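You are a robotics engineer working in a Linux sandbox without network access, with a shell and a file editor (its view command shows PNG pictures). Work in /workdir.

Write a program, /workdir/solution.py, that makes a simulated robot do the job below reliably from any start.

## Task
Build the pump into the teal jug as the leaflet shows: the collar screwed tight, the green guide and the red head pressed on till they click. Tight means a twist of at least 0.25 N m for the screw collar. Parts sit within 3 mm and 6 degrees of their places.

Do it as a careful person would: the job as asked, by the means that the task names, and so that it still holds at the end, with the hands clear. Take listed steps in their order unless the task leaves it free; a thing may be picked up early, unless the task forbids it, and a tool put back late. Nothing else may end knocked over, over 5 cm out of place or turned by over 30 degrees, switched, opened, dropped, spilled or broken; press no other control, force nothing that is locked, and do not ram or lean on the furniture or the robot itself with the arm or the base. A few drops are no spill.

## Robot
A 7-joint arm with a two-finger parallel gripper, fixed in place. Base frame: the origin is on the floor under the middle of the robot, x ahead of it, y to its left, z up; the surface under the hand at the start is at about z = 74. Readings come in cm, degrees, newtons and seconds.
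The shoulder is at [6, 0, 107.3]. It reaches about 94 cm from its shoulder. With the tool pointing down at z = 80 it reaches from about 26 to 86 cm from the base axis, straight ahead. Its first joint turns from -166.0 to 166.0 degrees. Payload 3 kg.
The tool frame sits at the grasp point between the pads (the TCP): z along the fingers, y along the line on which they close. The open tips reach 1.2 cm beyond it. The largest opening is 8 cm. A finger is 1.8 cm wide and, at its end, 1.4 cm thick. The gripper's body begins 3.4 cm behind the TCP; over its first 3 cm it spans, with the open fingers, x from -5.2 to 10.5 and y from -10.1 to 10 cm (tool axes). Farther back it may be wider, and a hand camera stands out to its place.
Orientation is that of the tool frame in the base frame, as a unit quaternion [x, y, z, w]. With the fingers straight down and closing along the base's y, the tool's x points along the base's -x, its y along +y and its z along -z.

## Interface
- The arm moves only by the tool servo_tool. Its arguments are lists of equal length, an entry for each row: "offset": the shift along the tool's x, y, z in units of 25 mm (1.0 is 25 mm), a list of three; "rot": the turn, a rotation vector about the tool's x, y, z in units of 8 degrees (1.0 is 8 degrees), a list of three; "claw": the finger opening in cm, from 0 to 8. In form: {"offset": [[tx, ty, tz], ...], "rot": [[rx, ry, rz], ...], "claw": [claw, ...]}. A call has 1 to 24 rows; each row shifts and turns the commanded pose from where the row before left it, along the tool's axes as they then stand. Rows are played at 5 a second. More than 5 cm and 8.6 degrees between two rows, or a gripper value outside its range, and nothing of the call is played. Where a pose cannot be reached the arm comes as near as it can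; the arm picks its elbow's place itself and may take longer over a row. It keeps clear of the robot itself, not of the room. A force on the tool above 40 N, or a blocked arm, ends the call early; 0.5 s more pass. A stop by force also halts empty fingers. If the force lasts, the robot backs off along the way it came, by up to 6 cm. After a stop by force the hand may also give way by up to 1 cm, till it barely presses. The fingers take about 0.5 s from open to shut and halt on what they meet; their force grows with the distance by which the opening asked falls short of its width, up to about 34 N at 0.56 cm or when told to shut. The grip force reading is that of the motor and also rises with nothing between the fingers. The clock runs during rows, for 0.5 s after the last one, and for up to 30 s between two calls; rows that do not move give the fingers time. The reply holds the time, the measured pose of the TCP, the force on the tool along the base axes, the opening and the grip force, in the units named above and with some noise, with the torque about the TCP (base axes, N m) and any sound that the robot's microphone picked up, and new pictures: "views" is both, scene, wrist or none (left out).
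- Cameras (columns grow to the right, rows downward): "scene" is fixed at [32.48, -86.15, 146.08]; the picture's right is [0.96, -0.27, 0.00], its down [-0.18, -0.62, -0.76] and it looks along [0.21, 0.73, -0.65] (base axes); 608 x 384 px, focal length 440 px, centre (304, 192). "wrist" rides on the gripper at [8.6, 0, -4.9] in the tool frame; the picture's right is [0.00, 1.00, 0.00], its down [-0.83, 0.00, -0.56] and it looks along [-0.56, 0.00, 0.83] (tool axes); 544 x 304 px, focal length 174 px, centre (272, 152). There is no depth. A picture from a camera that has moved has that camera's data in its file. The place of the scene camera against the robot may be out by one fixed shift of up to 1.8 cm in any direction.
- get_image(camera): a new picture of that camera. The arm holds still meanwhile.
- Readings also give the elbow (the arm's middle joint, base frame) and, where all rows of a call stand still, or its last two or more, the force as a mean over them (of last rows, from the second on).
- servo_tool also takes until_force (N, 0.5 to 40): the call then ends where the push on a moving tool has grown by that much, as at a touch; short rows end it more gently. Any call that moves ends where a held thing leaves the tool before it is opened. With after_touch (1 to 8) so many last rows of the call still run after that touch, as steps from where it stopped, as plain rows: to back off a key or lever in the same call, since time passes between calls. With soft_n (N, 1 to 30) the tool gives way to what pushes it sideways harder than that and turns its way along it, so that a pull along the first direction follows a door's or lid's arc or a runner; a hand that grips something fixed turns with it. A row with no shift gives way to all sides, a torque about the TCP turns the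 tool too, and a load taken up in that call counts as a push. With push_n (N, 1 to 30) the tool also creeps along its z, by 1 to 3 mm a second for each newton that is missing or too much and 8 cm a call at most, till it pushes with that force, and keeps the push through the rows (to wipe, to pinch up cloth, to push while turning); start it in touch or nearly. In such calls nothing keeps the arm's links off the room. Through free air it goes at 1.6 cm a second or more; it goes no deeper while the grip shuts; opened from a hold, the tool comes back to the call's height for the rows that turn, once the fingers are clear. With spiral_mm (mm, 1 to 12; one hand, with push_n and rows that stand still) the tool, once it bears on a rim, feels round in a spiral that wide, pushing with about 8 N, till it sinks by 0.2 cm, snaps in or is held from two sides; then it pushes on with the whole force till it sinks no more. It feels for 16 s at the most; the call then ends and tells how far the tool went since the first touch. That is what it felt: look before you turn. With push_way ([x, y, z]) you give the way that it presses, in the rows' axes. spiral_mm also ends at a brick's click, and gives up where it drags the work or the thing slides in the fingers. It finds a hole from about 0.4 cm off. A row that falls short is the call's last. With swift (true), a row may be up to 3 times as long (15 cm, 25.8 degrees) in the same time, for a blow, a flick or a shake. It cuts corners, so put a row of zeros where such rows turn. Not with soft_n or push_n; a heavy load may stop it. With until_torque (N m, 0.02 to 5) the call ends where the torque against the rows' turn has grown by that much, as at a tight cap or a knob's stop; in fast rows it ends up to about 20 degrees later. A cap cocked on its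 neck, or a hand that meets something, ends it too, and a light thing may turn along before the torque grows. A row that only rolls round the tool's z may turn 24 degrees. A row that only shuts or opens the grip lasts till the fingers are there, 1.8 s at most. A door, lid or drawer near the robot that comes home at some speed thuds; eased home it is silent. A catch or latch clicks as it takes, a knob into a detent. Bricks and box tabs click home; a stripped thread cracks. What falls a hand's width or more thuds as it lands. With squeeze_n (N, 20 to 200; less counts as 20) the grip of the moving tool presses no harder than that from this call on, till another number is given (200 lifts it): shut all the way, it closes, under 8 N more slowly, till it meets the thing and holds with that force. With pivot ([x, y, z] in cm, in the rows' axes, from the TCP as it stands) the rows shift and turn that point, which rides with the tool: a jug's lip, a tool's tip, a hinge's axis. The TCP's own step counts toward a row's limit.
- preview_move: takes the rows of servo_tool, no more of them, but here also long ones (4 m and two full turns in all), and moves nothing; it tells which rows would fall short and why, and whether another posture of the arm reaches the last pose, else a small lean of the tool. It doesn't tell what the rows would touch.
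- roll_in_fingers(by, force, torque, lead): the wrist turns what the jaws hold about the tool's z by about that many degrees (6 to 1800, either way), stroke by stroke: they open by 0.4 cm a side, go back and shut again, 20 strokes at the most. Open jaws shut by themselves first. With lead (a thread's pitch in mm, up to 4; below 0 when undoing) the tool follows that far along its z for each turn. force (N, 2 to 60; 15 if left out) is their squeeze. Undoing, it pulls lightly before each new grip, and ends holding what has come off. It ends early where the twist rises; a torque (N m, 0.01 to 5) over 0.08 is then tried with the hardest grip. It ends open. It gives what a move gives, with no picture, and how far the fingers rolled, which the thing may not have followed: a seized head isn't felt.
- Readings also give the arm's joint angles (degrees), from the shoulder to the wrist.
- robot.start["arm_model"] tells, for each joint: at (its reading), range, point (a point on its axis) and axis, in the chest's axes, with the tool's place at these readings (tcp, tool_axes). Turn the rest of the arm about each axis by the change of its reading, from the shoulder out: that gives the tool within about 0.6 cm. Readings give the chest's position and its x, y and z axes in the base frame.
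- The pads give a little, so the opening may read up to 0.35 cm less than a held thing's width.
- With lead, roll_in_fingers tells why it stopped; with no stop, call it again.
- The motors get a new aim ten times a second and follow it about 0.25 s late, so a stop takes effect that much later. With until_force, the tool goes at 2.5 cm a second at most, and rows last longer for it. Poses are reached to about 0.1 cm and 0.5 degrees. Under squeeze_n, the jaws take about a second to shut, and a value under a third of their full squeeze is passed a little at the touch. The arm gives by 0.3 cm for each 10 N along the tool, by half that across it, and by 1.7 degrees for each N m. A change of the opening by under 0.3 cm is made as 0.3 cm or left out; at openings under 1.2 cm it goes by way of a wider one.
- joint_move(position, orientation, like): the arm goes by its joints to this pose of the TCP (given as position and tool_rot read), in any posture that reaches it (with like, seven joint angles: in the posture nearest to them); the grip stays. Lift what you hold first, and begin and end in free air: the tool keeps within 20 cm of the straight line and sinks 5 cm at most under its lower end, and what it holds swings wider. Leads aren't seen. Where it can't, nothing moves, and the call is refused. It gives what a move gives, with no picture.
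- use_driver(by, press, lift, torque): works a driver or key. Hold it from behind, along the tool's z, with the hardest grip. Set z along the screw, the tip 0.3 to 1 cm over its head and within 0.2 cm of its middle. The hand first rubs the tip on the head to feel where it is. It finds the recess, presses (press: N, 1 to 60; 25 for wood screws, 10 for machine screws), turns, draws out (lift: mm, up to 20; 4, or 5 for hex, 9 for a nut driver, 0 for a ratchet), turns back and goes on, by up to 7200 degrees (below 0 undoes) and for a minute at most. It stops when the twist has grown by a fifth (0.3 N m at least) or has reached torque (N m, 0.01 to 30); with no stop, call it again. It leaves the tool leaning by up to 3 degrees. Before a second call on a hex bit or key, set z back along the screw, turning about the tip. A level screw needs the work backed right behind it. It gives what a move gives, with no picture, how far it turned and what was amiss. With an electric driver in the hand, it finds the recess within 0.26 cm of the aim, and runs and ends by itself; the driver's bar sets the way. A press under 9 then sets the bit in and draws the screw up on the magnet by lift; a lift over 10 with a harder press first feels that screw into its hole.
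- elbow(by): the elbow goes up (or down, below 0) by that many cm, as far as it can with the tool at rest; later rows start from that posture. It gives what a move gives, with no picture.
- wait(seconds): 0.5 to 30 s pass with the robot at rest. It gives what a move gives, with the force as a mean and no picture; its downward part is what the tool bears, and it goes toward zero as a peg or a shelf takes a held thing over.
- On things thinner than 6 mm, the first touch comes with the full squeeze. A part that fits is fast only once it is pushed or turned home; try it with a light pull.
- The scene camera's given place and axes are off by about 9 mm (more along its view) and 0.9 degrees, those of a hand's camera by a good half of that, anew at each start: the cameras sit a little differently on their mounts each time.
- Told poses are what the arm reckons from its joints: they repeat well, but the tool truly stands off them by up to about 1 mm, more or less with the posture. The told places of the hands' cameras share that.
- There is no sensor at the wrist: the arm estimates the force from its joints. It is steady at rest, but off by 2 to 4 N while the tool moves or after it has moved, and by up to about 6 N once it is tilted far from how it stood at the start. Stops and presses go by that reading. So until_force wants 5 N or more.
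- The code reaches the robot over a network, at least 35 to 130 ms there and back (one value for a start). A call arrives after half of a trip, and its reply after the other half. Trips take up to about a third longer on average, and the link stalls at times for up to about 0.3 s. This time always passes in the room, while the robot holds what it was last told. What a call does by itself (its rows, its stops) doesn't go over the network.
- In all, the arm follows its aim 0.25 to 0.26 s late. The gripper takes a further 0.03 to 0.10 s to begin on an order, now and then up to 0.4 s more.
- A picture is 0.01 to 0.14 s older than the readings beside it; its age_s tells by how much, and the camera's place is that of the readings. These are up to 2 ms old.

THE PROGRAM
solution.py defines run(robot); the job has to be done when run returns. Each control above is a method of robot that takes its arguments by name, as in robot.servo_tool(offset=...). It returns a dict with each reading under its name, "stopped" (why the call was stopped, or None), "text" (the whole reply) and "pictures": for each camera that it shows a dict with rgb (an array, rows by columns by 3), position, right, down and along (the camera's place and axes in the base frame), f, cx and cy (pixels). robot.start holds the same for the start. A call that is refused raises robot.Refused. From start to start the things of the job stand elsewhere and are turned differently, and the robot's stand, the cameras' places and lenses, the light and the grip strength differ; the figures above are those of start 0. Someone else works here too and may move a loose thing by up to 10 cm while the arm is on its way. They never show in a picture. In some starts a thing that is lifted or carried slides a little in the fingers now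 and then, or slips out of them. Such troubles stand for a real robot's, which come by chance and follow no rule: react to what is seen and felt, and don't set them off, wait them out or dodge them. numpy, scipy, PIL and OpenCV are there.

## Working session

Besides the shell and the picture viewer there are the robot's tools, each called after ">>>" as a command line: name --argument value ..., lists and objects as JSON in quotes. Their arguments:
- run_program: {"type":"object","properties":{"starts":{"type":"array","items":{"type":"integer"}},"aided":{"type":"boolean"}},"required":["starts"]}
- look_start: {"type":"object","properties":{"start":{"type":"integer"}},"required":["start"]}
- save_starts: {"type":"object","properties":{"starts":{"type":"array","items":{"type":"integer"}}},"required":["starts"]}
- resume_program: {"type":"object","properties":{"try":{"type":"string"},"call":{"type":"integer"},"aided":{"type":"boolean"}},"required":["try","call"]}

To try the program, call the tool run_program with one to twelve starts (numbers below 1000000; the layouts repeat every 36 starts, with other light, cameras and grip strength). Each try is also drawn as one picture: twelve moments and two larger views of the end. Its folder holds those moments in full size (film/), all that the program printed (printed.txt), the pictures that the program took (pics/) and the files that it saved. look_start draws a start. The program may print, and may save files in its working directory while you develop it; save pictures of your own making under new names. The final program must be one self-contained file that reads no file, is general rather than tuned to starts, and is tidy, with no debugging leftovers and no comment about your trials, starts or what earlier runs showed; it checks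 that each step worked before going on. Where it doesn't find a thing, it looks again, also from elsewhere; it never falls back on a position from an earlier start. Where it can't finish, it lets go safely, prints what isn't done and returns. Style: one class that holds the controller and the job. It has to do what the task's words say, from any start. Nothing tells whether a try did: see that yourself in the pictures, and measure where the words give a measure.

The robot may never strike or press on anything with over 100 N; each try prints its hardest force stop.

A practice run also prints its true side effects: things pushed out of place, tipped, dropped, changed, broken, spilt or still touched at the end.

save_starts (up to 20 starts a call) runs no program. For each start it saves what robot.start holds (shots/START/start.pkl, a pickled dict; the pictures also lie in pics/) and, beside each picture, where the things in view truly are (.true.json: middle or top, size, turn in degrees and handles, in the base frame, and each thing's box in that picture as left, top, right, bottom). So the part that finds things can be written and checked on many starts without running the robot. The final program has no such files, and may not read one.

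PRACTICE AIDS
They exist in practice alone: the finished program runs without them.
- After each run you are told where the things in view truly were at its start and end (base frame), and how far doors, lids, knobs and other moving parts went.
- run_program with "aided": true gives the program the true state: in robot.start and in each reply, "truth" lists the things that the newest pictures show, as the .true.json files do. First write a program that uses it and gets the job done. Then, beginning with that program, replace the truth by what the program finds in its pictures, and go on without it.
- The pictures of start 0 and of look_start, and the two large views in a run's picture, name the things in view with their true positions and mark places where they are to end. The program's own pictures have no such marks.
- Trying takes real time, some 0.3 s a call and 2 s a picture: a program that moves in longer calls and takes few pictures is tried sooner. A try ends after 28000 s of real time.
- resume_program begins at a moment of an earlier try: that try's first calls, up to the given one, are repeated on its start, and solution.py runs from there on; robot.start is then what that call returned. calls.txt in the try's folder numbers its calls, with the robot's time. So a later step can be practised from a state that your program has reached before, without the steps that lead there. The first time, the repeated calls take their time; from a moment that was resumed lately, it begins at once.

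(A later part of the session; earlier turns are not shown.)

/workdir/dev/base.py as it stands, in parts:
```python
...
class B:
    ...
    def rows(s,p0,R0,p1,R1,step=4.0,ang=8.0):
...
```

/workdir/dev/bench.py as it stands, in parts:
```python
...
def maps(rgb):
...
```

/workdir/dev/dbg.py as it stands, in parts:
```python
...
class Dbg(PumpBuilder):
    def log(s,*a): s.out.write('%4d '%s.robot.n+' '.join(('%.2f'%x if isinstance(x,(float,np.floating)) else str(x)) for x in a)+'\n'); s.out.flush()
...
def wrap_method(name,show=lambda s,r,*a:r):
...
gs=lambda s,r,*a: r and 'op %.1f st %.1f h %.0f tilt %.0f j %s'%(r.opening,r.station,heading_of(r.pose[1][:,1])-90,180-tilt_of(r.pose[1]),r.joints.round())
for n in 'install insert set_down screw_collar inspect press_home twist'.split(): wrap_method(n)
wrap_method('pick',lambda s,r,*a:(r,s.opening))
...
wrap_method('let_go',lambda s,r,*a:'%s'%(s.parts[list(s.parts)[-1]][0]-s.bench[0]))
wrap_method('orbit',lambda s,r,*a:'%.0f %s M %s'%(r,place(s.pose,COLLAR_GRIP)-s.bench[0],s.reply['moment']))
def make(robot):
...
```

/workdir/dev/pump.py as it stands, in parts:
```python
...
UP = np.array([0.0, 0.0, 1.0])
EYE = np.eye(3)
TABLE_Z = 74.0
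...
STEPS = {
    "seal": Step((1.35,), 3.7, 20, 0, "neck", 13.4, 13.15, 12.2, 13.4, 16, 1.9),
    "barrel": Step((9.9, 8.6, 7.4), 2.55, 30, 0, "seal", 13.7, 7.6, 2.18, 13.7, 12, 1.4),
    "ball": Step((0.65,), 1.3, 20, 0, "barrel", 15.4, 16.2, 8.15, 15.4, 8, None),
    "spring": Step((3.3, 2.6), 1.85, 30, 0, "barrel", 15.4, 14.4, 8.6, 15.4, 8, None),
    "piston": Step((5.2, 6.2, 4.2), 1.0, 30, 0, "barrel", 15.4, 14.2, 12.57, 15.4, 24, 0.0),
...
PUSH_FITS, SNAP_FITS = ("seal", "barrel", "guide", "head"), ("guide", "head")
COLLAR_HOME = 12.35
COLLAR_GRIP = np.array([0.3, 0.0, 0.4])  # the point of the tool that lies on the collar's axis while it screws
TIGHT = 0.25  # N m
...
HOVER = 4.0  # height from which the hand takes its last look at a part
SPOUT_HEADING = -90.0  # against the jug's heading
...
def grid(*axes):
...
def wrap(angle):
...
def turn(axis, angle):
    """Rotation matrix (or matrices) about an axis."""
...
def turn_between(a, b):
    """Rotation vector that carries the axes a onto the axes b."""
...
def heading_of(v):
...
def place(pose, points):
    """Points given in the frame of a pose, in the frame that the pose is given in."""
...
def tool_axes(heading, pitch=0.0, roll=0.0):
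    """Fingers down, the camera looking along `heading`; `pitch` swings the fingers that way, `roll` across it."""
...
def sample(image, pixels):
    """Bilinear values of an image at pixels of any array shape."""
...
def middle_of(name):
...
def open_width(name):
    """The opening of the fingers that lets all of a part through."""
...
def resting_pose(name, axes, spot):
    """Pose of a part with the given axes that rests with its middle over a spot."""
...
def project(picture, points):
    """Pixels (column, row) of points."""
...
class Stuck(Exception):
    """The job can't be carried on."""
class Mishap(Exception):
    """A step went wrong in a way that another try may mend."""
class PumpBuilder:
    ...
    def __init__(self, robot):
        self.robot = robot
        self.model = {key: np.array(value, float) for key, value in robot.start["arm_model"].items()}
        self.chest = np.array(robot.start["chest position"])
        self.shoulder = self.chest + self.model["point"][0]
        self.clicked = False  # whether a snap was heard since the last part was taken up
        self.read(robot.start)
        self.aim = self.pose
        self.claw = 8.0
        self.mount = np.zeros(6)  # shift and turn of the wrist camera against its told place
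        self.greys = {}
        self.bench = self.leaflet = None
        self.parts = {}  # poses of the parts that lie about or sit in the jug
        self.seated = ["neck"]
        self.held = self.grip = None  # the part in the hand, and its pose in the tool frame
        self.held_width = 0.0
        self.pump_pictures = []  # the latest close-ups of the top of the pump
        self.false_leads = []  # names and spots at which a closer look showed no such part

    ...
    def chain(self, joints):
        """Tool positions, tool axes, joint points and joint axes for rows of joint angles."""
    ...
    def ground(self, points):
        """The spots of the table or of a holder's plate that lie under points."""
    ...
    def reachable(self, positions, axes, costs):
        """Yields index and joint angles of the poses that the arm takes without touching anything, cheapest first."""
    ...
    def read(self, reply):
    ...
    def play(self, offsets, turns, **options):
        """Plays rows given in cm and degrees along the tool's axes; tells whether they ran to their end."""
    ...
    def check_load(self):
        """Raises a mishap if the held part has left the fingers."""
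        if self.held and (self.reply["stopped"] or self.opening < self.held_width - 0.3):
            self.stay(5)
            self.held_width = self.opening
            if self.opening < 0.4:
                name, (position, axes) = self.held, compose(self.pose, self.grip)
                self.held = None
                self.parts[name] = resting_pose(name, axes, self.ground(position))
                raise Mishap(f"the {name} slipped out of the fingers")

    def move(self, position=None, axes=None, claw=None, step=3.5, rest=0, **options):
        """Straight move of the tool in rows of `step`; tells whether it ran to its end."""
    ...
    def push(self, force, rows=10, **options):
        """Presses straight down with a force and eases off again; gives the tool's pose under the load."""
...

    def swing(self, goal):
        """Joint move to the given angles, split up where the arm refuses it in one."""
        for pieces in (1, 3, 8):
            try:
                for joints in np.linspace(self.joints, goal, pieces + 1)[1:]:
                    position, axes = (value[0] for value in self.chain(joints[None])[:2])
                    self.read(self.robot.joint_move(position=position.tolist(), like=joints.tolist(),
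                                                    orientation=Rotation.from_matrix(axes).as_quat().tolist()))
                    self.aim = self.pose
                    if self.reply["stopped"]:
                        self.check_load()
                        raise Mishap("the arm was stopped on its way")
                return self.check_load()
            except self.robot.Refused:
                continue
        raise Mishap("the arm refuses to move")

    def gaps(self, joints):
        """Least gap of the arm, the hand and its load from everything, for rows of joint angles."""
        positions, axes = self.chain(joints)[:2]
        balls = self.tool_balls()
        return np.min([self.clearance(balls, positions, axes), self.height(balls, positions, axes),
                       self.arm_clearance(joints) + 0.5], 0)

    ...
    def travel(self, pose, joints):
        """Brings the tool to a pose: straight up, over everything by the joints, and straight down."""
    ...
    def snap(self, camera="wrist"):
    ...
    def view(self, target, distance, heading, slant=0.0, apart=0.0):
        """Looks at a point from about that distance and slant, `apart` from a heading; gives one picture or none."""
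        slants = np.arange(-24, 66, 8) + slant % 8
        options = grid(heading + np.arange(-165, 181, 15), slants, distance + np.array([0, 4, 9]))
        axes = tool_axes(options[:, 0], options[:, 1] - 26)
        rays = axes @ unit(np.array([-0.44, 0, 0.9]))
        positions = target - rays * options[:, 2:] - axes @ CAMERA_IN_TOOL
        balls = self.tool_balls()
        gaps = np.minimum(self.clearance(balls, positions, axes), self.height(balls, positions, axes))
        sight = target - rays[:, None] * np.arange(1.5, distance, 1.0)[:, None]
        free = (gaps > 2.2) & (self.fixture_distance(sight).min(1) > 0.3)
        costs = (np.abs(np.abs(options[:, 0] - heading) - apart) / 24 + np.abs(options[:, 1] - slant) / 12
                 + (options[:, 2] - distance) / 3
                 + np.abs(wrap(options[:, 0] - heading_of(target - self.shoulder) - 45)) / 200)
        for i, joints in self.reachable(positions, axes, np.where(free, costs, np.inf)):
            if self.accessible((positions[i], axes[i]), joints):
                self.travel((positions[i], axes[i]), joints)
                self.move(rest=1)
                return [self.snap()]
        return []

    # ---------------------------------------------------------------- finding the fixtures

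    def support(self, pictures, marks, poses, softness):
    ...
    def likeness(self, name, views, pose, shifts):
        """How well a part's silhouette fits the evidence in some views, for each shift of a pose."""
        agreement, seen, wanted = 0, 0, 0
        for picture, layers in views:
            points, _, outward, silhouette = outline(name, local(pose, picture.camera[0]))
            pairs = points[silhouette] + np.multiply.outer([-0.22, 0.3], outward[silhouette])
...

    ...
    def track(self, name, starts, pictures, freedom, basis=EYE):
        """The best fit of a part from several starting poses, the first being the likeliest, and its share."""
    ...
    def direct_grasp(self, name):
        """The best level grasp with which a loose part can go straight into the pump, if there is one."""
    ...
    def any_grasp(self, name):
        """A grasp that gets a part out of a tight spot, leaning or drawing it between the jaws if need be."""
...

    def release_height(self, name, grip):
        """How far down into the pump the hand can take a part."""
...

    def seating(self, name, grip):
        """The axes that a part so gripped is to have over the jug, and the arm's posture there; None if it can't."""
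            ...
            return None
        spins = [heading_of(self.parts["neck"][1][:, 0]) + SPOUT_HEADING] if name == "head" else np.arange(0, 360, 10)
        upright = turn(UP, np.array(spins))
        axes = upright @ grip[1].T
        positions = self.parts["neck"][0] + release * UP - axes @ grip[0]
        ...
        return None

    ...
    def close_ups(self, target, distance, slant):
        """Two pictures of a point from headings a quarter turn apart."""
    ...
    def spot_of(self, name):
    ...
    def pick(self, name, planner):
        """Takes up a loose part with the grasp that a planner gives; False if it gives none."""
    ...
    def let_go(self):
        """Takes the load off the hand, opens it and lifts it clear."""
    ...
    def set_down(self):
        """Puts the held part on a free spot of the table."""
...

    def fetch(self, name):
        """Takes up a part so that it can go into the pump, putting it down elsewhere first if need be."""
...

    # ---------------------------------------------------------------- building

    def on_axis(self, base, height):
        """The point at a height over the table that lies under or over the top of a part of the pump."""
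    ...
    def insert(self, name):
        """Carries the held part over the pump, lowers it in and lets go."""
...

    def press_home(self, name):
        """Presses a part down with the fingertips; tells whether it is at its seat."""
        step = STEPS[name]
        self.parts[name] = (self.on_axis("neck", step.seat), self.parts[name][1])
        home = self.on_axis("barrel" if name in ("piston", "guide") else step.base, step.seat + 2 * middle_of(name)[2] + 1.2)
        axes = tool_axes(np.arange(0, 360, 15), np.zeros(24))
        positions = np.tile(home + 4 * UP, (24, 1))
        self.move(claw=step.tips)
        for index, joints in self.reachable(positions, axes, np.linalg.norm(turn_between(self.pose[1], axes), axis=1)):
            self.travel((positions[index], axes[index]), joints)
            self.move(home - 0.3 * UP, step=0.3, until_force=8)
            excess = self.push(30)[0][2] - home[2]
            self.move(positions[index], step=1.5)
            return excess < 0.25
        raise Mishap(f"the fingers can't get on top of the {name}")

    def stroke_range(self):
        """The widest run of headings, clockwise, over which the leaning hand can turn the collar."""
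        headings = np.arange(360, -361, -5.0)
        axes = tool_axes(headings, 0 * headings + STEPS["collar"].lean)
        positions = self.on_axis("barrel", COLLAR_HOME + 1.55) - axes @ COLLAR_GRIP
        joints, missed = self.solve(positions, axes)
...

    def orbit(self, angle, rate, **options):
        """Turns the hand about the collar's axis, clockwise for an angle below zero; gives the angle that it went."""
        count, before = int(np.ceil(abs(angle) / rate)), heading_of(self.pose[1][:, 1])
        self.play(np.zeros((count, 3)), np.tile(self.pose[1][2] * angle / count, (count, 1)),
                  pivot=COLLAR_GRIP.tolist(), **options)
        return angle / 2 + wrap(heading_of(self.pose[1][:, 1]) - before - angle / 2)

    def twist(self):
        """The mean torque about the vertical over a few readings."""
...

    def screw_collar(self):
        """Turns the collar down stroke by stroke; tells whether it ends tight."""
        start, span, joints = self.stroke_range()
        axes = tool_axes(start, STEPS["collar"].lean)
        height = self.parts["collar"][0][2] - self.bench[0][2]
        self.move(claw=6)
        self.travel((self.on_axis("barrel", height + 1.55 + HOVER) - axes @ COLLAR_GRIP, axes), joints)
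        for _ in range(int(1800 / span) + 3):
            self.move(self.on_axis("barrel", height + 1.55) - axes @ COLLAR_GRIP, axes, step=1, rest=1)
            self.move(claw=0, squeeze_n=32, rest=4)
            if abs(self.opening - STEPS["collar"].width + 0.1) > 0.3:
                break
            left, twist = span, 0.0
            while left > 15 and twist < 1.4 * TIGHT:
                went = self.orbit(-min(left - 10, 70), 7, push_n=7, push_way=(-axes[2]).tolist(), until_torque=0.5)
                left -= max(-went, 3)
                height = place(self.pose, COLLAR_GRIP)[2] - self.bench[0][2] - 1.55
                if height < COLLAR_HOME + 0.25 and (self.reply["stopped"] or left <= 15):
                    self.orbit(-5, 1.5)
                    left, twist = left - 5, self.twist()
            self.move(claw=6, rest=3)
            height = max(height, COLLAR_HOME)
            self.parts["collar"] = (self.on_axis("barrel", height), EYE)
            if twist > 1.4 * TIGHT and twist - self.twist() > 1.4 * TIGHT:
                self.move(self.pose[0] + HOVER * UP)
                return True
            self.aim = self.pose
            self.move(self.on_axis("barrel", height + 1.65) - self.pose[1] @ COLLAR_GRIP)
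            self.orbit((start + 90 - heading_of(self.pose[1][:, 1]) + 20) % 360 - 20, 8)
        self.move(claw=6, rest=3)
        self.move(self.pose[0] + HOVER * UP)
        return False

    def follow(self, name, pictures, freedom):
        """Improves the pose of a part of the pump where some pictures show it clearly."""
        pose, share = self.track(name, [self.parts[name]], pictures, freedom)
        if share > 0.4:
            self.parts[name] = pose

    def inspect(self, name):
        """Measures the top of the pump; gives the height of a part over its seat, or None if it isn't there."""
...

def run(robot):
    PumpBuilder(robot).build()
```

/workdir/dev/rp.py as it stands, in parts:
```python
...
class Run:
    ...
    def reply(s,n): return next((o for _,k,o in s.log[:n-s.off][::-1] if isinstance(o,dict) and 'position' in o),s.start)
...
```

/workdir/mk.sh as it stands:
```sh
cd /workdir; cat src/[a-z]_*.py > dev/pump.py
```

View /workdir/dev/m.png

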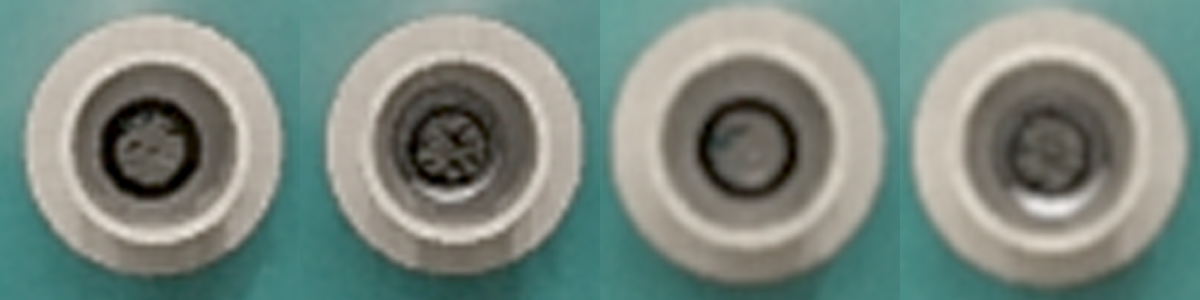

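```bash
cd /workdir; cp -r src src_032; python - <<'E'
import re
def sub(path,old,new):
    s=open(path).read(); assert s.count(old)==1,(path,old,s.count(old)); open(path,'w').write(s.replace(old,new))
def between(path,a,b,new):
    s=open(path).read(); i=s.index(a); j=s.index(b,i) if b else len(s); open(path,'w').write(s[:i]+new+s[j:])
C,D,E_,F='src/c_arm.py','src/d_see.py','src/e_plan.py','src/f_job.py'
between(C,'    def swing(','    def gaps(','''    def swing(self, goal, splits=4):
        """Joint move to the given angles; where the arm refuses it, the way is split up and at last gone in rows."""
        position, axes = (value[0] for value in self.chain(goal[None])[:2])
        try:
            self.read(self.robot.joint_move(position=position.tolist(), like=goal.tolist(),
                                            orientation=Rotation.from_matrix(axes).as_quat().tolist()))
            self.aim, arrived = self.pose, not self.reply["stopped"]
            self.check_load()
        except self.robot.Refused:
            if splits and np.abs(goal - self.joints).max() > 20:
                self.swing((self.joints + goal) / 2, splits - 1)
                return self.swing(goal, splits - 1)
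            arrived = self.move(position, axes)
        if not arrived:
            raise Mishap("the arm was stopped on its way")

''')
sub(C,'''        self.false_leads = []''','''        self.bore = None  # the shades that were last seen down the barrel
        self.false_leads = []''')
sub(C,'''                self.parts[name] = resting_pose(name, axes, self.ground(position))
''','''                self.parts[name] = resting_pose(name, axes, self.ground(position))
                if np.linalg.norm((position - self.bench[0])[:2]) < 3:
                    self.seated.append(name)
''')
sub(D,'''                self.travel((positions[i], axes[i]), joints)
                self.move(rest=1)
                return [self.snap()]
''','''                try:
                    self.travel((positions[i], axes[i]), joints)
                except Mishap:
                    break
                self.move(rest=1)
                return [self.snap()]
''')
sub(D,'        agreement, seen, wanted = 0, 0, 0\n','        agreement, seen = 0, 0\n')
between(F,'    def fetch(','    # ---------------------------------------------------------------- building','''    def shift(self, name):
        """Moves a loose part to a free spot; tells whether it could be taken up."""
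        taken = self.pick(name, self.any_grasp)
        if taken:
            self.set_down()
        return taken

    def clear_the_way(self):
        """Moves the parts that would be hard to get at later, when the pump has grown."""
        if self.held:
            self.set_down()
        for index, name in enumerate(STEPS):
            now = self.parts
            self.parts = {**now, **{done: (self.on_axis("neck", STEPS[done].seat), EYE) for done in list(STEPS)[:index]}}
            awkward = name in now and not self.direct_grasp(name) and not self.any_grasp(name)
            self.parts = now
            if awkward:
                self.shift(name)

    def fetch(self, name):
        """Takes up a part so that it can go into the pump; if need be, it or a neighbour is first put elsewhere."""
        for _ in range(4):
            if self.pick(name, self.direct_grasp):
                return
            if self.pick(name, self.any_grasp):
                if name == "ball" and self.seating(name, self.grip):
                    return
                self.set_down()
                continue
            gaps = {other: np.linalg.norm(self.spot_of(other) - self.spot_of(name))
                    for other in set(self.parts) - {name, *self.seated}}
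            if not any(self.shift(other) for other in sorted(gaps, key=gaps.get) if gaps[other] < 12):
                break
        raise Stuck(f"there is no way to grip the {name}")

''')
between(F,'    def press_home(','    def stroke_range(','''    def press_home(self, name):
        """Presses a part down with the fingertips, and harder if it doesn't give way or click."""
        step = STEPS[name]
        self.parts[name] = (self.on_axis("neck", step.seat), self.parts[name][1])
        home = self.on_axis("barrel" if name in ("piston", "guide") else step.base, step.seat + 1.2) + 2 * middle_of(name)
        axes = tool_axes(np.arange(0, 360, 15), np.zeros(24))
        positions = np.tile(home + HOVER * UP, (24, 1))
        self.move(claw=step.tips)
        for i, joints in self.reachable(positions, axes, np.linalg.norm(turn_between(self.pose[1], axes), axis=1)):
            self.travel((positions[i], axes[i]), joints)
            self.move(home - 0.3 * UP, step=0.3, until_force=8)
            loaded = self.push(30)[0]
            if loaded[2] > home[2] + 0.1 or (name in SNAP_FITS and not self.clicked):
                self.move(loaded - 0.3 * UP, step=0.3, rest=4)
            self.move(positions[i], step=1.5)
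            return
        raise Mishap(f"the fingers can't get on top of the {name}")

''')
between(F,'    def screw_collar(','def run(robot)','''    def screw_collar(self):
        """Turns the collar down stroke by stroke, till it bears more than the twist that counts as tight."""
        start, span, joints = self.stroke_range()
        axes = tool_axes(start, STEPS["collar"].lean)
        height, tight = self.parts["collar"][0][2] - self.bench[0][2], False
        self.move(claw=6)
        self.travel((self.on_axis("barrel", height + 1.55 + HOVER) - axes @ COLLAR_GRIP, axes), joints)
        for _ in range(int(2000 / span) + 3):
            self.move(self.on_axis("barrel", height + 1.55) - axes @ COLLAR_GRIP, axes, step=1, rest=1)
            self.move(claw=0, squeeze_n=32, rest=4)
            if abs(self.opening - STEPS["collar"].width + 0.1) > 0.3:
                break
            left, twist = span, 0.0
            while left > 15 and twist < 2 * TIGHT:
                went = self.orbit(-min(left - 10, 70), 7, push_n=7, push_way=(-axes[2]).tolist(), until_torque=0.5)
                left -= max(-went, 3)
                height = place(self.pose, COLLAR_GRIP)[2] - self.bench[0][2] - 1.55
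                if self.reply["stopped"] or (left <= 15 and height < COLLAR_HOME + 0.3):
                    self.orbit(-5, 1.5)
                    left, twist = left - 5, self.twist()
            cocked = twist > 2 * TIGHT and height > COLLAR_HOME + 0.55
            if cocked:
                self.orbit(span - left, 7)
            self.move(claw=6, rest=3)
            height = max(height, COLLAR_HOME)
            self.parts["collar"] = (self.on_axis("barrel", height), EYE)
            tight = not cocked and twist > 1.4 * TIGHT and twist - self.twist() > 1.4 * TIGHT
            if tight:
                break
            self.aim = self.pose
            self.move(self.on_axis("barrel", height + 1.65) - self.pose[1] @ COLLAR_GRIP)
            self.orbit((start + 90 - heading_of(self.pose[1][:, 1]) + 20) % 360 - 20, 8)
        self.move(claw=6, rest=3)
        self.move(self.pose[0] + HOVER * UP)
        if not tight:
            raise Mishap("the collar isn't tight")

    def aim_spout(self):
        """Turns the head on its stem if the spout points off its heading; tells whether it was right as it stood."""
        pose = self.parts["head"]
        error = wrap(self.spout_heading() - heading_of(pose[1][:, 0]))
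        if abs(error) < 3:
            return True
        axes = tool_axes(heading_of(pose[1][:, 0]) + np.array([0, 180]), np.zeros(2))
        positions = np.tile(place(pose, (STEPS["head"].stations[0] + 0.6) * UP), (2, 1))
        self.move(claw=open_width("head"))
        for i, joints in self.reachable(positions, axes, np.zeros(2)):
            self.travel((positions[i] + HOVER * UP, axes[i]), joints)
            self.move(positions[i], step=0.5, until_force=10)
            self.move(claw=0, squeeze_n=20, rest=4)
            self.move(axes=turn(UP, error) @ axes[i], rest=1, until_torque=0.3)
            self.move(claw=open_width("head"), rest=3)
            self.move(positions[i] + HOVER * UP, step=1.5)
            break
        return False

    # ---------------------------------------------------------------- checking

    def follow(self, name, pictures, freedom):
        """Improves the pose of a part of the pump where some pictures show it clearly."""
        pose, share = self.track(name, [self.parts[name]], pictures, freedom)
        if share > 0.4:
            self.parts[name] = pose

    def from_above(self, height, radii):
        """A picture from straight over the barrel, and the pixels of circles round its axis, a degree apart."""
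        for picture in self.view(self.on_axis("barrel", STEPS["ball"].mouth), 13, heading_of(self.pose[1][:, 1]) - 90):
            spokes = turn(UP, np.arange(360.0)) @ self.bench[1][:, 0]
            return picture, project(picture, self.on_axis("barrel", height) + np.multiply.outer(radii, spokes))
        raise Mishap("the camera can't get over the pump")

    def measure_jug(self):
        """Finds by its four corners how far the jug has turned in its cradle."""
        picture, circles = self.from_above(9, np.arange(4, 7, 0.1))
        corners = sample(picture.maps["jug"], circles) @ np.exp(4j * np.radians(np.arange(360)))
        self.parts["neck"] = (self.bench[0], turn(UP, np.angle(-corners.sum(), deg=True) / 4) @ self.bench[1])

    def bore_shades(self):
        """The brightness down the barrel, ring by ring, against that of its wall."""
        picture, circles = self.from_above(9, np.append(np.arange(0.1, 1.25, 0.1), 1.5))
        shades = np.log(sample(picture.rgb.mean(2) + 4, circles).mean(1))
        return shades[:-1] - shades[-1]

    def inspect(self, name):
        """Looks at the top of the pump; gives the height of a part over its seat, or None if it isn't there."""
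        step = STEPS[name]
        home = self.on_axis("barrel" if name == "guide" else step.base, COLLAR_HOME if name == "collar" else step.seat)
        self.parts[name] = (home, turn(UP, self.spout_heading()))
        if name in ("ball", "spring"):
            shades = self.bore_shades()
            there = np.abs(shades - self.bore).max() > 0.08
            self.bore = shades if there else self.bore
        else:
            self.pump_pictures = self.close_ups(home + 1.8 * middle_of(name), 14, 40)
            if not self.pump_pictures:
                raise Mishap("the camera can't get at the pump")
            shifts = np.vstack([np.outer([0, 0.35, 0.7, 1.1, 1.6], UP), grid([-0.15, 0.15], [-0.15, 0.15], [0])])
            starts = [(home + shift, self.parts[name][1]) for shift in shifts]
            self.parts[name], share = self.track(name, starts, self.pump_pictures, [0.2, 0.2, 0.2, 2, 2, 4])
            there = share > 0.35
            for other in {"barrel", "piston"} & set(self.seated[:-1]):
                self.follow(other, self.pump_pictures, [0.15, 0.15, 0.02, 1.5, 1.5, 0.01])
        if there:
            return self.spot_of(name)[2] - home[2] - middle_of(name)[2]
        self.seated.remove(name)
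        del self.parts[name]
        return None

    # ---------------------------------------------------------------- the job

    def install(self, name):
        """One step of the leaflet; after a mishap, a further call goes on from how things then stand."""
        if self.held:
            self.set_down()
        again = name in self.seated and self.inspect(name) is not None
        if not again:
            self.fetch(name)
            self.insert(name)
        if name == "collar":
            self.screw_collar()
            self.measure_jug()
        elif name in PUSH_FITS or (again and STEPS[name].tips is not None):
            self.press_home(name)
        excess = self.inspect(name)
        if excess is None:
            raise Mishap(f"the {name} isn't in the pump")
        if excess > 0.25 or (name in SNAP_FITS and not self.clicked and not again):
            raise Mishap(f"the {name} isn't home")
        if name == "barrel":
            self.bore = self.bore_shades()
        if name == "head" and not self.aim_spout():
            raise Mishap("the spout pointed off its heading")

    def persist(self, action, *arguments):
        """Repeats an action till it ends without a mishap."""
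        for _ in range(7):
            try:
                return action(*arguments)
            except Mishap as mishap:
                print(f"{mishap}; trying again")
        raise Stuck("the tries are used up")

    def withdraw(self):
        """Puts down whatever is still held, and lifts the hand clear."""
        try:
            if self.held:
                self.persist(self.set_down)
        except Stuck:
            self.move(np.append(self.pose[0][:2], TABLE_Z), step=0.5, until_force=8)
            self.let_go()
        self.move(self.pose[0] + 2 * HOVER * UP, step=1.5, until_force=15)

    def build(self):
        """The whole job."""
        to_do = list(STEPS)
        try:
            self.persist(self.survey)
            self.persist(self.clear_the_way)
            while to_do:
                self.persist(self.install, to_do[0])
                to_do.pop(0)
            print("the pump is built")
        except Stuck as trouble:
            print(f"{trouble}; not done: {', '.join(to_do)}")
        self.withdraw()


''')
sub(E_,'''        spins = [heading_of(self.parts["neck"][1][:, 0]) + SPOUT_HEADING] if name == "head" else np.arange(0, 360, 10)
        upright = turn(UP, np.array(spins))
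''','''        upright = turn(UP, np.array([self.spout_heading()]) if name == "head" else np.arange(0, 360, 10))
''')
sub(E_,'''    def release_height(''','''    def spout_heading(self):
        return heading_of(self.parts["neck"][1][:, 0]) + SPOUT_HEADING

    def release_height(''')
E
sed -i "s/for n in 'install insert set_down screw_collar inspect press_home twist'.split(): wrap_method(n)/for n in 'install insert set_down screw_collar inspect press_home twist bore_shades aim_spout shift clear_the_way'.split(): wrap_method(n)\nwrap_method('measure_jug',lambda s,r,*a:s.terr('neck',s.parts['neck']))/" dev/dbg.py
sh mk.sh; cd dev; python -c "import dbg"; python -m pyflakes pump.py 2>&1 | head
```

```text
python3.13: No module named pyflakes
```

```bash
cd /workdir; cat > dev/ed.py <<'E'
def sub(path,old,new):
    s=open(path).read(); assert s.count(old)==1,(path,old,s.count(old)); open(path,'w').write(s.replace(old,new))
def between(path,a,b,new):
    s=open(path).read(); i=s.index(a); j=s.index(b,i) if b else len(s); open(path,'w').write(s[:i]+new+s[j:])
A,B,C,D,E,F=['/workdir/src/'+n+'.py' for n in 'a_head b_parts c_arm d_see e_plan f_job'.split()]
E
cd dev; python - <<'EOF'
from ed import *
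between(F,'    def screw_collar(','    def aim_spout(','''    def stroke(self, span):
        """Turns the gripped collar and lets go; gives its height and, if it may have come to a stop, its twist."""
        stopped = False
        while span > 15 and not stopped:
            span += self.orbit(-min(span - 10, 70), 7, push_n=7, push_way=(-self.pose[1][2]).tolist(), until_torque=0.5)
            stopped = bool(self.reply["stopped"])
        height = place(self.pose, COLLAR_GRIP)[2] - self.bench[0][2] - COLLAR_WAIST
        if not stopped and height > COLLAR_HOME + 0.3:
            self.move(claw=6, rest=3)
            return height, 0.0
        self.orbit(-5, 1.5)
        loaded = self.twist()
        self.move(claw=6, rest=3)
        return max(height, COLLAR_HOME), loaded - self.twist()

    def screw_collar(self):
        """Turns the collar down stroke by stroke, till it bears more than the twist that counts as tight."""
        start, span, joints = self.stroke_range()
        axes = tool_axes(start, STEPS["collar"].lean)
        height, tight = self.parts["collar"][0][2] - self.bench[0][2], False
        self.move(claw=6)
        self.travel((self.on_axis("barrel", height + COLLAR_WAIST + HOVER) - axes @ COLLAR_GRIP, axes), joints)
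        for _ in range(int(2000 / span) + 4):
            self.move(self.on_axis("barrel", height + COLLAR_WAIST) - axes @ COLLAR_GRIP, axes, step=1, rest=1)
            self.move(claw=0, squeeze_n=32, rest=4)
            if abs(self.opening - STEPS["collar"].width + 0.1) > 0.3:
                break
            height, twist = self.stroke(span)
            self.parts["collar"] = (self.on_axis("barrel", height), EYE)
            tight = twist > 1.4 * TIGHT and height < COLLAR_HOME + 0.55
            if tight:
                break
            self.aim = self.pose
            self.move(self.on_axis("barrel", height + COLLAR_WAIST + 0.1) - self.pose[1] @ COLLAR_GRIP)
            if twist > 1.4 * TIGHT:  # it has jammed on its way down, so it is turned back
                self.move(claw=0, rest=4)
            self.orbit((start + 90 - heading_of(self.pose[1][:, 1]) + 20) % 360 - 20, 8)
            self.move(claw=6)
        self.move(claw=6, rest=3)
        self.move(self.pose[0] + HOVER * UP)
        if not tight:
            raise Mishap("the collar isn't tight")

''')
sub(F,'COLLAR_HOME + 1.55','COLLAR_HOME + COLLAR_WAIST')
sub(F,'''            span += self.orbit(-min(span - 10, 70), 7, push_n=7, push_way=(-self.pose[1][2]).tolist(), until_torque=0.5)
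            stopped = bool(self.reply["stopped"])
''','''            angle = min(span - 10, 70)
            stopped = not self.orbit(-angle, 7, push_n=7, push_way=(-self.pose[1][2]).tolist(), until_torque=0.5)
            span -= angle
''')
between(F,'    def orbit(','    def twist(','''    def orbit(self, angle, rate, **options):
        """Turns the hand about the collar's axis, clockwise for an angle below zero; tells whether it got there."""
        count = int(abs(angle) / rate) + 1
        return self.play(np.zeros((count, 3)), np.tile(self.pose[1][2] * angle / count, (count, 1)),
                         pivot=COLLAR_GRIP.tolist(), **options)

''')
sub(A,'COLLAR_HOME = 12.35\n','COLLAR_HOME, COLLAR_WAIST = 12.35, 1.55  # height of the tight collar, and of the grip over its lower end\n')
sub('dbg.py',"wrap_method('orbit',lambda s,r,*a:'%.0f %s","wrap_method('stroke'); wrap_method('orbit',lambda s,r,*a:'%s %s")
EOF
sh ../mk.sh; cd /workdir/dev; python -c "import dbg"
```

```text
(no output)
```

>>> run_program --starts '[0,2,4,6,8,10,13,15,18,22,1,31]' --aided true

```text
start 0: the program ran to its end; ended at 871 s after 584 calls; force stops 0; side effects: none; picture: runs/033_start0/film.png
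truly, at the start (base frame, cm): neck seal middle [77.4, 14.5, 74.7], turned -98.0 degrees; pump barrel middle [74.7, -7.3, 75.3], turned 6.0 degrees; pump spring middle [51.9, 17.1, 76.0], turned 109.0 degrees; pump piston middle [58.1, 8.1, 77.5], turned 4.0 degrees; dose ring middle [69.7, -31.4, 74.6], turned 82.0 degrees; screw collar middle [45.7, -19.1, 75.0], turned -36.0 degrees; stem guide middle [57.0, -27.8, 74.8], turned 65.0 degrees; pump head middle [59.9, -47.5, 75.2], turned 131.0 degrees
truly, at the end (base frame, cm): pump barrel middle [61.8, -15.1, 82.8], turned 162.0 degrees; dose ring middle [61.8, -15.1, 91.0], turned 11.0 degrees; screw collar middle [61.8, -15.0, 87.4], turned -115.0 degrees; stem guide middle [61.8, -15.1, 89.5], turned 45.0 degrees; pump head middle [61.7, -17.1, 93.7], turned -92.0 degrees; teal quart jug middle [61.8, -15.0, 81.0], turned -95.0 degrees; pump leaflet middle [93.3, -10.3, 87.3], turned -86.0 degrees
the seal slipped out of the fingers; trying again
the barrel slipped out of the fingers; trying again
the piston isn't home; trying again
the ring slipped out of the fingers; trying again
the pump is built
real 1545 s
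calls 584

start 2: the program ran to its end; ended at 769 s after 500 calls; force stops 0; side effects: none; picture: runs/033_start2/film.png
truly, at the start (base frame, cm): neck seal middle [60.6, 47.3, 74.7], turned 103.0 degrees; pump barrel middle [30.8, 70.6, 75.9], turned 135.0 degrees; pump spring middle [9.2, 67.4, 76.0], turned -177.0 degrees; pump piston middle [14.3, 56.6, 77.5], turned 96.0 degrees; dose ring middle [44.4, 69.0, 74.6], turned -83.0 degrees; screw collar middle [42.3, 33.2, 75.0], turned -73.0 degrees; stem guide middle [60.0, 32.3, 74.8], turned -60.0 degrees; pump head middle [69.2, 41.6, 75.2], turned -171.0 degrees; teal quart jug middle [43.7, 50.8, 81.0], turned -45.0 degrees
truly, at the end (base frame, cm): dose ring middle [43.7, 50.8, 91.0], turned -63.0 degrees; screw collar middle [43.7, 50.8, 87.4], turned 91.0 degrees; stem guide middle [43.7, 50.8, 89.5], turned -30.0 degrees; pump head middle [45.1, 49.2, 93.7], turned -50.0 degrees; teal quart jug middle [43.7, 50.8, 81.0], turned -50.0 degrees; pump leaflet middle [61.3, 73.9, 87.3], turned -39.0 degrees
the piston isn't home; trying again
the pump is built
real 1444 s
calls 500

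start 4: the program ran to its end; ended at 717 s after 490 calls; force stops 1, the hardest at 40 N; side effects: none; picture: runs/033_start4/film.png
truly, at the start (base frame, cm): neck seal middle [53.7, 27.2, 74.7], turned 96.0 degrees; pump barrel middle [61.7, 45.6, 75.3], turned -179.0 degrees; pump spring middle [78.9, 39.4, 76.0], turned 155.0 degrees; pump piston middle [85.3, 12.0, 77.5], turned 22.0 degrees; dose ring middle [85.3, 4.7, 74.6], turned -8.0 degrees; screw collar middle [65.5, 20.5, 75.0], turned -134.0 degrees; stem guide middle [64.7, -4.9, 74.8], turned -3.0 degrees; pump head middle [70.1, -16.2, 75.2], turned -122.0 degrees
truly, at the end (base frame, cm): pump barrel middle [71.9, 5.0, 82.8], turned 161.0 degrees; pump piston middle [71.9, 5.0, 90.1], turned 7.0 degrees; dose ring middle [85.3, 4.7, 74.6], turned -8.0 degrees; screw collar middle [71.8, 5.0, 87.4], turned 79.0 degrees; stem guide middle [71.9, 5.0, 89.5], turned 2.0 degrees; pump head middle [70.1, -16.2, 75.2], turned -122.0 degrees; teal quart jug middle [71.8, 5.0, 81.0], turned -95.0 degrees; pump leaflet middle [101.9, -1.0, 87.3], turned -96.0 degrees
the fingers don't get hold of the ball; trying again
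the piston isn't home; trying again
there is no way to grip the ring; not done: ring, head
real 1388 s
calls 490

start 6: the program ran to its end; ended at 386 s after 227 calls; force stops 0; side effects: none; picture: runs/033_start6/film.png
truly, at the start (base frame, cm): neck seal middle [43.0, 53.7, 74.7], turned 85.0 degrees; pump barrel middle [53.2, 46.6, 75.3], turned 104.0 degrees; valve ball middle [55.6, 59.3, 74.6], turned 64.0 degrees; pump spring middle [72.3, 55.1, 76.0], turned 73.0 degrees; pump piston middle [73.7, 41.6, 77.5], turned 61.0 degrees; dose ring middle [73.8, 30.1, 74.6], turned -139.0 degrees; screw collar middle [57.3, 20.7, 75.0], turned 59.0 degrees; stem guide middle [71.3, 21.4, 74.8], turned 128.0 degrees; pump head middle [68.5, 14.9, 75.2], turned 1.0 degrees; teal quart jug middle [61.8, 35.0, 81.0], turned -90.0 degrees
truly, at the end (base frame, cm): neck seal middle [61.9, 35.1, 86.9], turned 75.0 degrees; pump barrel middle [61.9, 35.0, 82.8], turned -159.0 degrees; valve ball middle [55.6, 59.3, 74.6], turned 64.0 degrees; pump spring middle [72.3, 55.1, 76.0], turned 73.0 degrees; pump piston middle [41.9, 38.0, 77.5], turned -76.0 degrees; dose ring middle [73.8, 30.1, 74.6], turned -139.0 degrees; screw collar middle [57.3, 20.7, 75.0], turned 59.0 degrees; stem guide middle [71.3, 21.4, 74.8], turned 128.0 degrees; pump head middle [68.5, 14.9, 75.2], turned 1.0 degrees; teal quart jug middle [61.9, 35.0, 81.0], turned -90.0 degrees; pump leaflet middle [88.8, 26.9, 87.3], turned -85.0 degrees
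there is no way to grip the ball; not done: ball, spring, piston, collar, guide, ring, head
real 670 s
calls 227

start 8: the program ran to its end; ended at 668 s after 423 calls; force stops 1, the hardest at 40 N; side effects: none; picture: runs/033_start8/film.png
truly, at the start (base frame, cm): neck seal middle [61.0, 40.0, 74.7], turned 155.0 degrees; pump barrel middle [41.0, 45.7, 75.3], turned 80.0 degrees; valve ball middle [29.5, 58.2, 74.6], turned 104.0 degrees; pump spring middle [30.8, 69.2, 76.0], turned -31.0 degrees; pump piston middle [37.7, 61.3, 77.5], turned 45.0 degrees; dose ring middle [70.5, 52.7, 74.6], turned 140.0 degrees; screw collar middle [66.0, 60.1, 75.0], turned 51.0 degrees; stem guide middle [77.1, 22.5, 74.8], turned -134.0 degrees; pump head middle [67.6, 34.9, 75.2], turned -124.0 degrees; teal quart jug middle [54.3, 54.3, 81.0], turned -45.0 degrees
truly, at the end (base frame, cm): 
the piston isn't home; trying again
the guide slipped out of the fingers; trying again
there is no way to grip the guide; not done: guide, ring, head
real 1178 s
calls 423

start 10: the program ran to its end; ended at 769 s after 520 calls; force stops 2, the hardest at 40 N; side effects: none; picture: runs/033_start10/film.png
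truly, at the start (base frame, cm): neck seal middle [57.0, 26.3, 74.7], turned 136.0 degrees; pump barrel middle [42.9, 31.4, 75.3], turned 90.0 degrees; valve ball middle [46.4, 3.0, 74.6], turned 7.0 degrees; pump spring middle [63.4, 33.1, 76.0], turned 124.0 degrees; pump piston middle [49.5, 21.6, 77.5], turned 104.0 degrees; dose ring middle [55.7, -15.0, 74.6], turned -119.0 degrees; screw collar middle [44.3, 7.7, 75.0], turned 167.0 degrees; stem guide middle [73.0, 7.9, 74.8], turned -101.0 degrees; pump head middle [59.7, -4.7, 75.2], turned -173.0 degrees; teal quart jug middle [61.8, 10.0, 81.0], turned -90.0 degrees
truly, at the end (base frame, cm): dose ring middle [61.8, 10.0, 91.0], turned -88.0 degrees; screw collar middle [61.8, 10.0, 87.4], turned -37.0 degrees; stem guide middle [61.8, 10.0, 89.5], turned -60.0 degrees; pump head middle [61.6, 7.9, 93.7], turned -95.0 degrees; teal quart jug middle [61.8, 10.0, 81.0], turned -95.0 degrees; pump leaflet middle [88.3, 11.9, 87.3], turned -90.0 degrees
  REFUSED joint_move it found no way there; nothing moved
the piston isn't home; trying again
the pump is built
real 1529 s
calls 520

start 13: the program ran to its end; ended at 772 s after 493 calls; force stops 1, the hardest at 40 N; side effects: none; picture: runs/033_start13/film.png
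truly, at the start (base frame, cm): neck seal middle [12.6, 51.9, 74.7], turned -83.0 degrees; pump barrel middle [32.1, 72.3, 75.3], turned -68.0 degrees; valve ball middle [49.6, 51.0, 74.6], turned -132.0 degrees; pump spring middle [18.5, 63.5, 76.0], turned 39.0 degrees; pump piston middle [23.5, 64.7, 77.5], turned -102.0 degrees; dose ring middle [50.5, 59.2, 74.6], turned 174.0 degrees; screw collar middle [36.1, 33.5, 75.0], turned 177.0 degrees; stem guide middle [37.4, 43.1, 74.8], turned -152.0 degrees; pump head middle [21.2, 43.5, 75.2], turned 176.0 degrees
truly, at the end (base frame, cm): pump barrel middle [36.6, 57.9, 82.8], turned 31.0 degrees; dose ring middle [36.6, 57.9, 91.0], turned -136.0 degrees; screw collar middle [36.6, 57.8, 87.4], turned 87.0 degrees; stem guide middle [36.6, 57.9, 89.5], turned -128.0 degrees; pump head middle [38.0, 56.3, 93.7], turned -50.0 degrees; teal quart jug middle [36.6, 57.8, 81.0], turned -50.0 degrees; pump leaflet middle [62.8, 73.1, 87.3], turned -49.0 degrees
the piston isn't home; trying again
the pump is built
real 1505 s
calls 493

start 15: the program ran to its end; ended at 867 s after 582 calls; force stops 0; side effects: none; picture: runs/033_start15/film.png
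truly, at the start (base frame, cm): neck seal middle [21.3, 55.5, 74.7], turned 16.0 degrees; pump barrel middle [28.1, 47.5, 75.3], turned 19.0 degrees; valve ball middle [45.3, 49.7, 74.6], turned 167.0 degrees; pump spring middle [19.8, 73.2, 76.0], turned 89.0 degrees; pump piston middle [36.2, 71.7, 77.5], turned 176.0 degrees; dose ring middle [53.5, 32.3, 74.6], turned 119.0 degrees; screw collar middle [54.0, 50.3, 75.0], turned 109.0 degrees; stem guide middle [45.0, 44.7, 74.8], turned 43.0 degrees; pump head middle [52.3, 61.5, 75.2], turned 67.0 degrees; teal quart jug middle [36.6, 57.8, 81.0], turned -45.0 degrees
truly, at the end (base frame, cm): pump barrel middle [36.7, 57.9, 82.8], turned -89.0 degrees; dose ring middle [36.7, 57.9, 91.0], turned 158.0 degrees; screw collar middle [36.6, 57.8, 87.4], turned 35.0 degrees; stem guide middle [36.7, 57.9, 89.5], turned 63.0 degrees; pump head middle [37.9, 56.2, 93.7], turned -54.0 degrees; teal quart jug middle [36.6, 57.8, 81.0], turned -50.0 degrees; pump leaflet middle [60.3, 77.4, 87.3], turned -44.0 degrees
the barrel slipped out of the fingers; trying again
the piston slipped out of the fingers; trying again
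the piston slipped out of the fingers; trying again
the piston isn't home; trying again
  REFUSED joint_move it found no way there; nothing moved
the pump is built
real 1656 s
calls 582

start 18: the program ran to its end; ended at 874 s after 571 calls; force stops 0; side effects: none; picture: runs/033_start18/film.png
truly, at the start (base frame, cm): neck seal middle [19.5, 70.8, 74.7], turned -157.0 degrees; pump barrel middle [39.0, 79.4, 75.4], turned 12.0 degrees; pump spring middle [16.4, 81.2, 76.0], turned 87.0 degrees; pump piston middle [5.9, 70.7, 77.5], turned 55.0 degrees; dose ring middle [43.0, 42.3, 74.6], turned 40.0 degrees; screw collar middle [55.6, 40.4, 75.0], turned -24.0 degrees; stem guide middle [68.8, 28.9, 74.8], turned 12.0 degrees; pump head middle [76.3, 40.8, 75.2], turned 94.0 degrees
truly, at the end (base frame, cm): pump barrel middle [47.3, 54.3, 82.8], turned 125.0 degrees; pump piston middle [47.3, 54.4, 90.1], turned 28.0 degrees; dose ring middle [43.0, 42.3, 74.6], turned 40.0 degrees; screw collar middle [47.2, 54.3, 87.4], turned 110.0 degrees; stem guide middle [68.1, 34.7, 74.8], turned 18.0 degrees; pump head middle [63.3, 21.2, 75.2], turned 79.0 degrees; teal quart jug middle [47.2, 54.3, 81.0], turned -50.0 degrees; pump leaflet middle [69.9, 71.8, 87.3], turned -51.0 degrees
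  REFUSED joint_move it found no way there; nothing moved
the barrel slipped out of the fingers; trying again
the piston isn't home; trying again
the guide slipped out of the fingers; trying again
there is no way to grip the guide; not done: guide, ring, head
real 1723 s
calls 571

start 22: the program ran to its end; ended at 821 s after 515 calls; force stops 0; side effects: none; picture: runs/033_start22/film.png
truly, at the start (base frame, cm): neck seal middle [42.9, 53.7, 74.7], turned -64.0 degrees; pump barrel middle [28.9, 68.9, 75.3], turned 123.0 degrees; valve ball middle [30.3, 55.2, 74.6], turned 88.0 degrees; pump spring middle [49.8, 47.5, 76.0], turned 40.0 degrees; pump piston middle [21.8, 52.6, 77.5], turned 17.0 degrees; dose ring middle [62.6, 66.2, 74.6], turned 14.0 degrees; screw collar middle [54.3, 33.1, 75.0], turned -140.0 degrees; stem guide middle [73.5, 54.1, 74.8], turned 64.0 degrees; pump head middle [80.2, 28.7, 75.2], turned 25.0 degrees
truly, at the end (base frame, cm): pump barrel middle [57.9, 50.8, 82.8], turned 108.0 degrees; dose ring middle [57.9, 50.8, 91.0], turned -104.0 degrees; screw collar middle [57.9, 50.8, 87.4], turned -45.0 degrees; stem guide middle [57.9, 50.8, 89.5], turned 165.0 degrees; pump head middle [59.2, 49.3, 93.7], turned -50.0 degrees; teal quart jug middle [57.9, 50.8, 81.0], turned -50.0 degrees; pump leaflet middle [83.0, 69.4, 87.3], turned -52.0 degrees
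the piston isn't home; trying again
the pump is built
real 1461 s
calls 515

start 1: the program ran to its end; ended at 856 s after 585 calls; force stops 0; side effects: none; picture: runs/033_start1/film.png
truly, at the start (base frame, cm): neck seal middle [45.7, 72.3, 74.7], turned -81.0 degrees; pump barrel middle [24.7, 55.9, 75.3], turned -160.0 degrees; valve ball middle [52.3, 62.4, 74.6], turned 172.0 degrees; pump spring middle [18.0, 78.5, 76.0], turned -97.0 degrees; pump piston middle [36.9, 48.1, 77.5], turned 139.0 degrees; dose ring middle [51.0, 42.1, 74.6], turned -95.0 degrees; screw collar middle [66.9, 46.9, 75.0], turned 5.0 degrees; stem guide middle [58.6, 52.2, 74.8], turned -39.0 degrees; pump head middle [41.4, 36.8, 75.2], turned 75.0 degrees
truly, at the end (base frame, cm): pump barrel middle [43.8, 57.9, 82.8], turned -135.0 degrees; dose ring middle [43.8, 57.9, 91.0], turned -66.0 degrees; screw collar middle [43.7, 57.8, 87.4], turned 169.0 degrees; stem guide middle [43.8, 57.9, 89.5], turned -34.0 degrees; pump head middle [45.1, 56.3, 93.7], turned -50.0 degrees; teal quart jug middle [43.7, 57.8, 81.0], turned -50.0 degrees; pump leaflet middle [69.8, 73.0, 87.3], turned -37.0 degrees
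the piston isn't home; trying again
the pump is built
real 1695 s
calls 585

start 31: the program ran to its end; ended at 832 s after 533 calls; force stops 0; side effects: none; picture: runs/033_start31/film.png
truly, at the start (base frame, cm): neck seal middle [66.8, 49.7, 74.7], turned 56.0 degrees; pump barrel middle [43.6, 66.8, 75.3], turned 102.0 degrees; pump spring middle [39.0, 41.0, 76.0], turned 81.0 degrees; pump piston middle [33.3, 58.1, 77.5], turned -118.0 degrees; dose ring middle [56.6, 43.7, 74.6], turned -87.0 degrees; screw collar middle [35.3, 24.5, 75.0], turned -89.0 degrees; stem guide middle [61.9, 39.2, 74.8], turned 103.0 degrees; pump head middle [72.2, 40.6, 75.2], turned 177.0 degrees
truly, at the end (base frame, cm): pump barrel middle [47.3, 54.3, 82.8], turned 156.0 degrees; dose ring middle [47.3, 54.3, 91.0], turned -88.0 degrees; screw collar middle [47.2, 54.3, 87.4], turned 170.0 degrees; stem guide middle [47.3, 54.3, 89.5], turned 123.0 degrees; pump head middle [48.7, 52.7, 93.7], turned -50.0 degrees; teal quart jug middle [47.2, 54.3, 81.0], turned -50.0 degrees; pump leaflet middle [64.2, 77.0, 87.3], turned -45.0 degrees
the piston isn't home; trying again
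the pump is built
real 1566 s
calls 533
```

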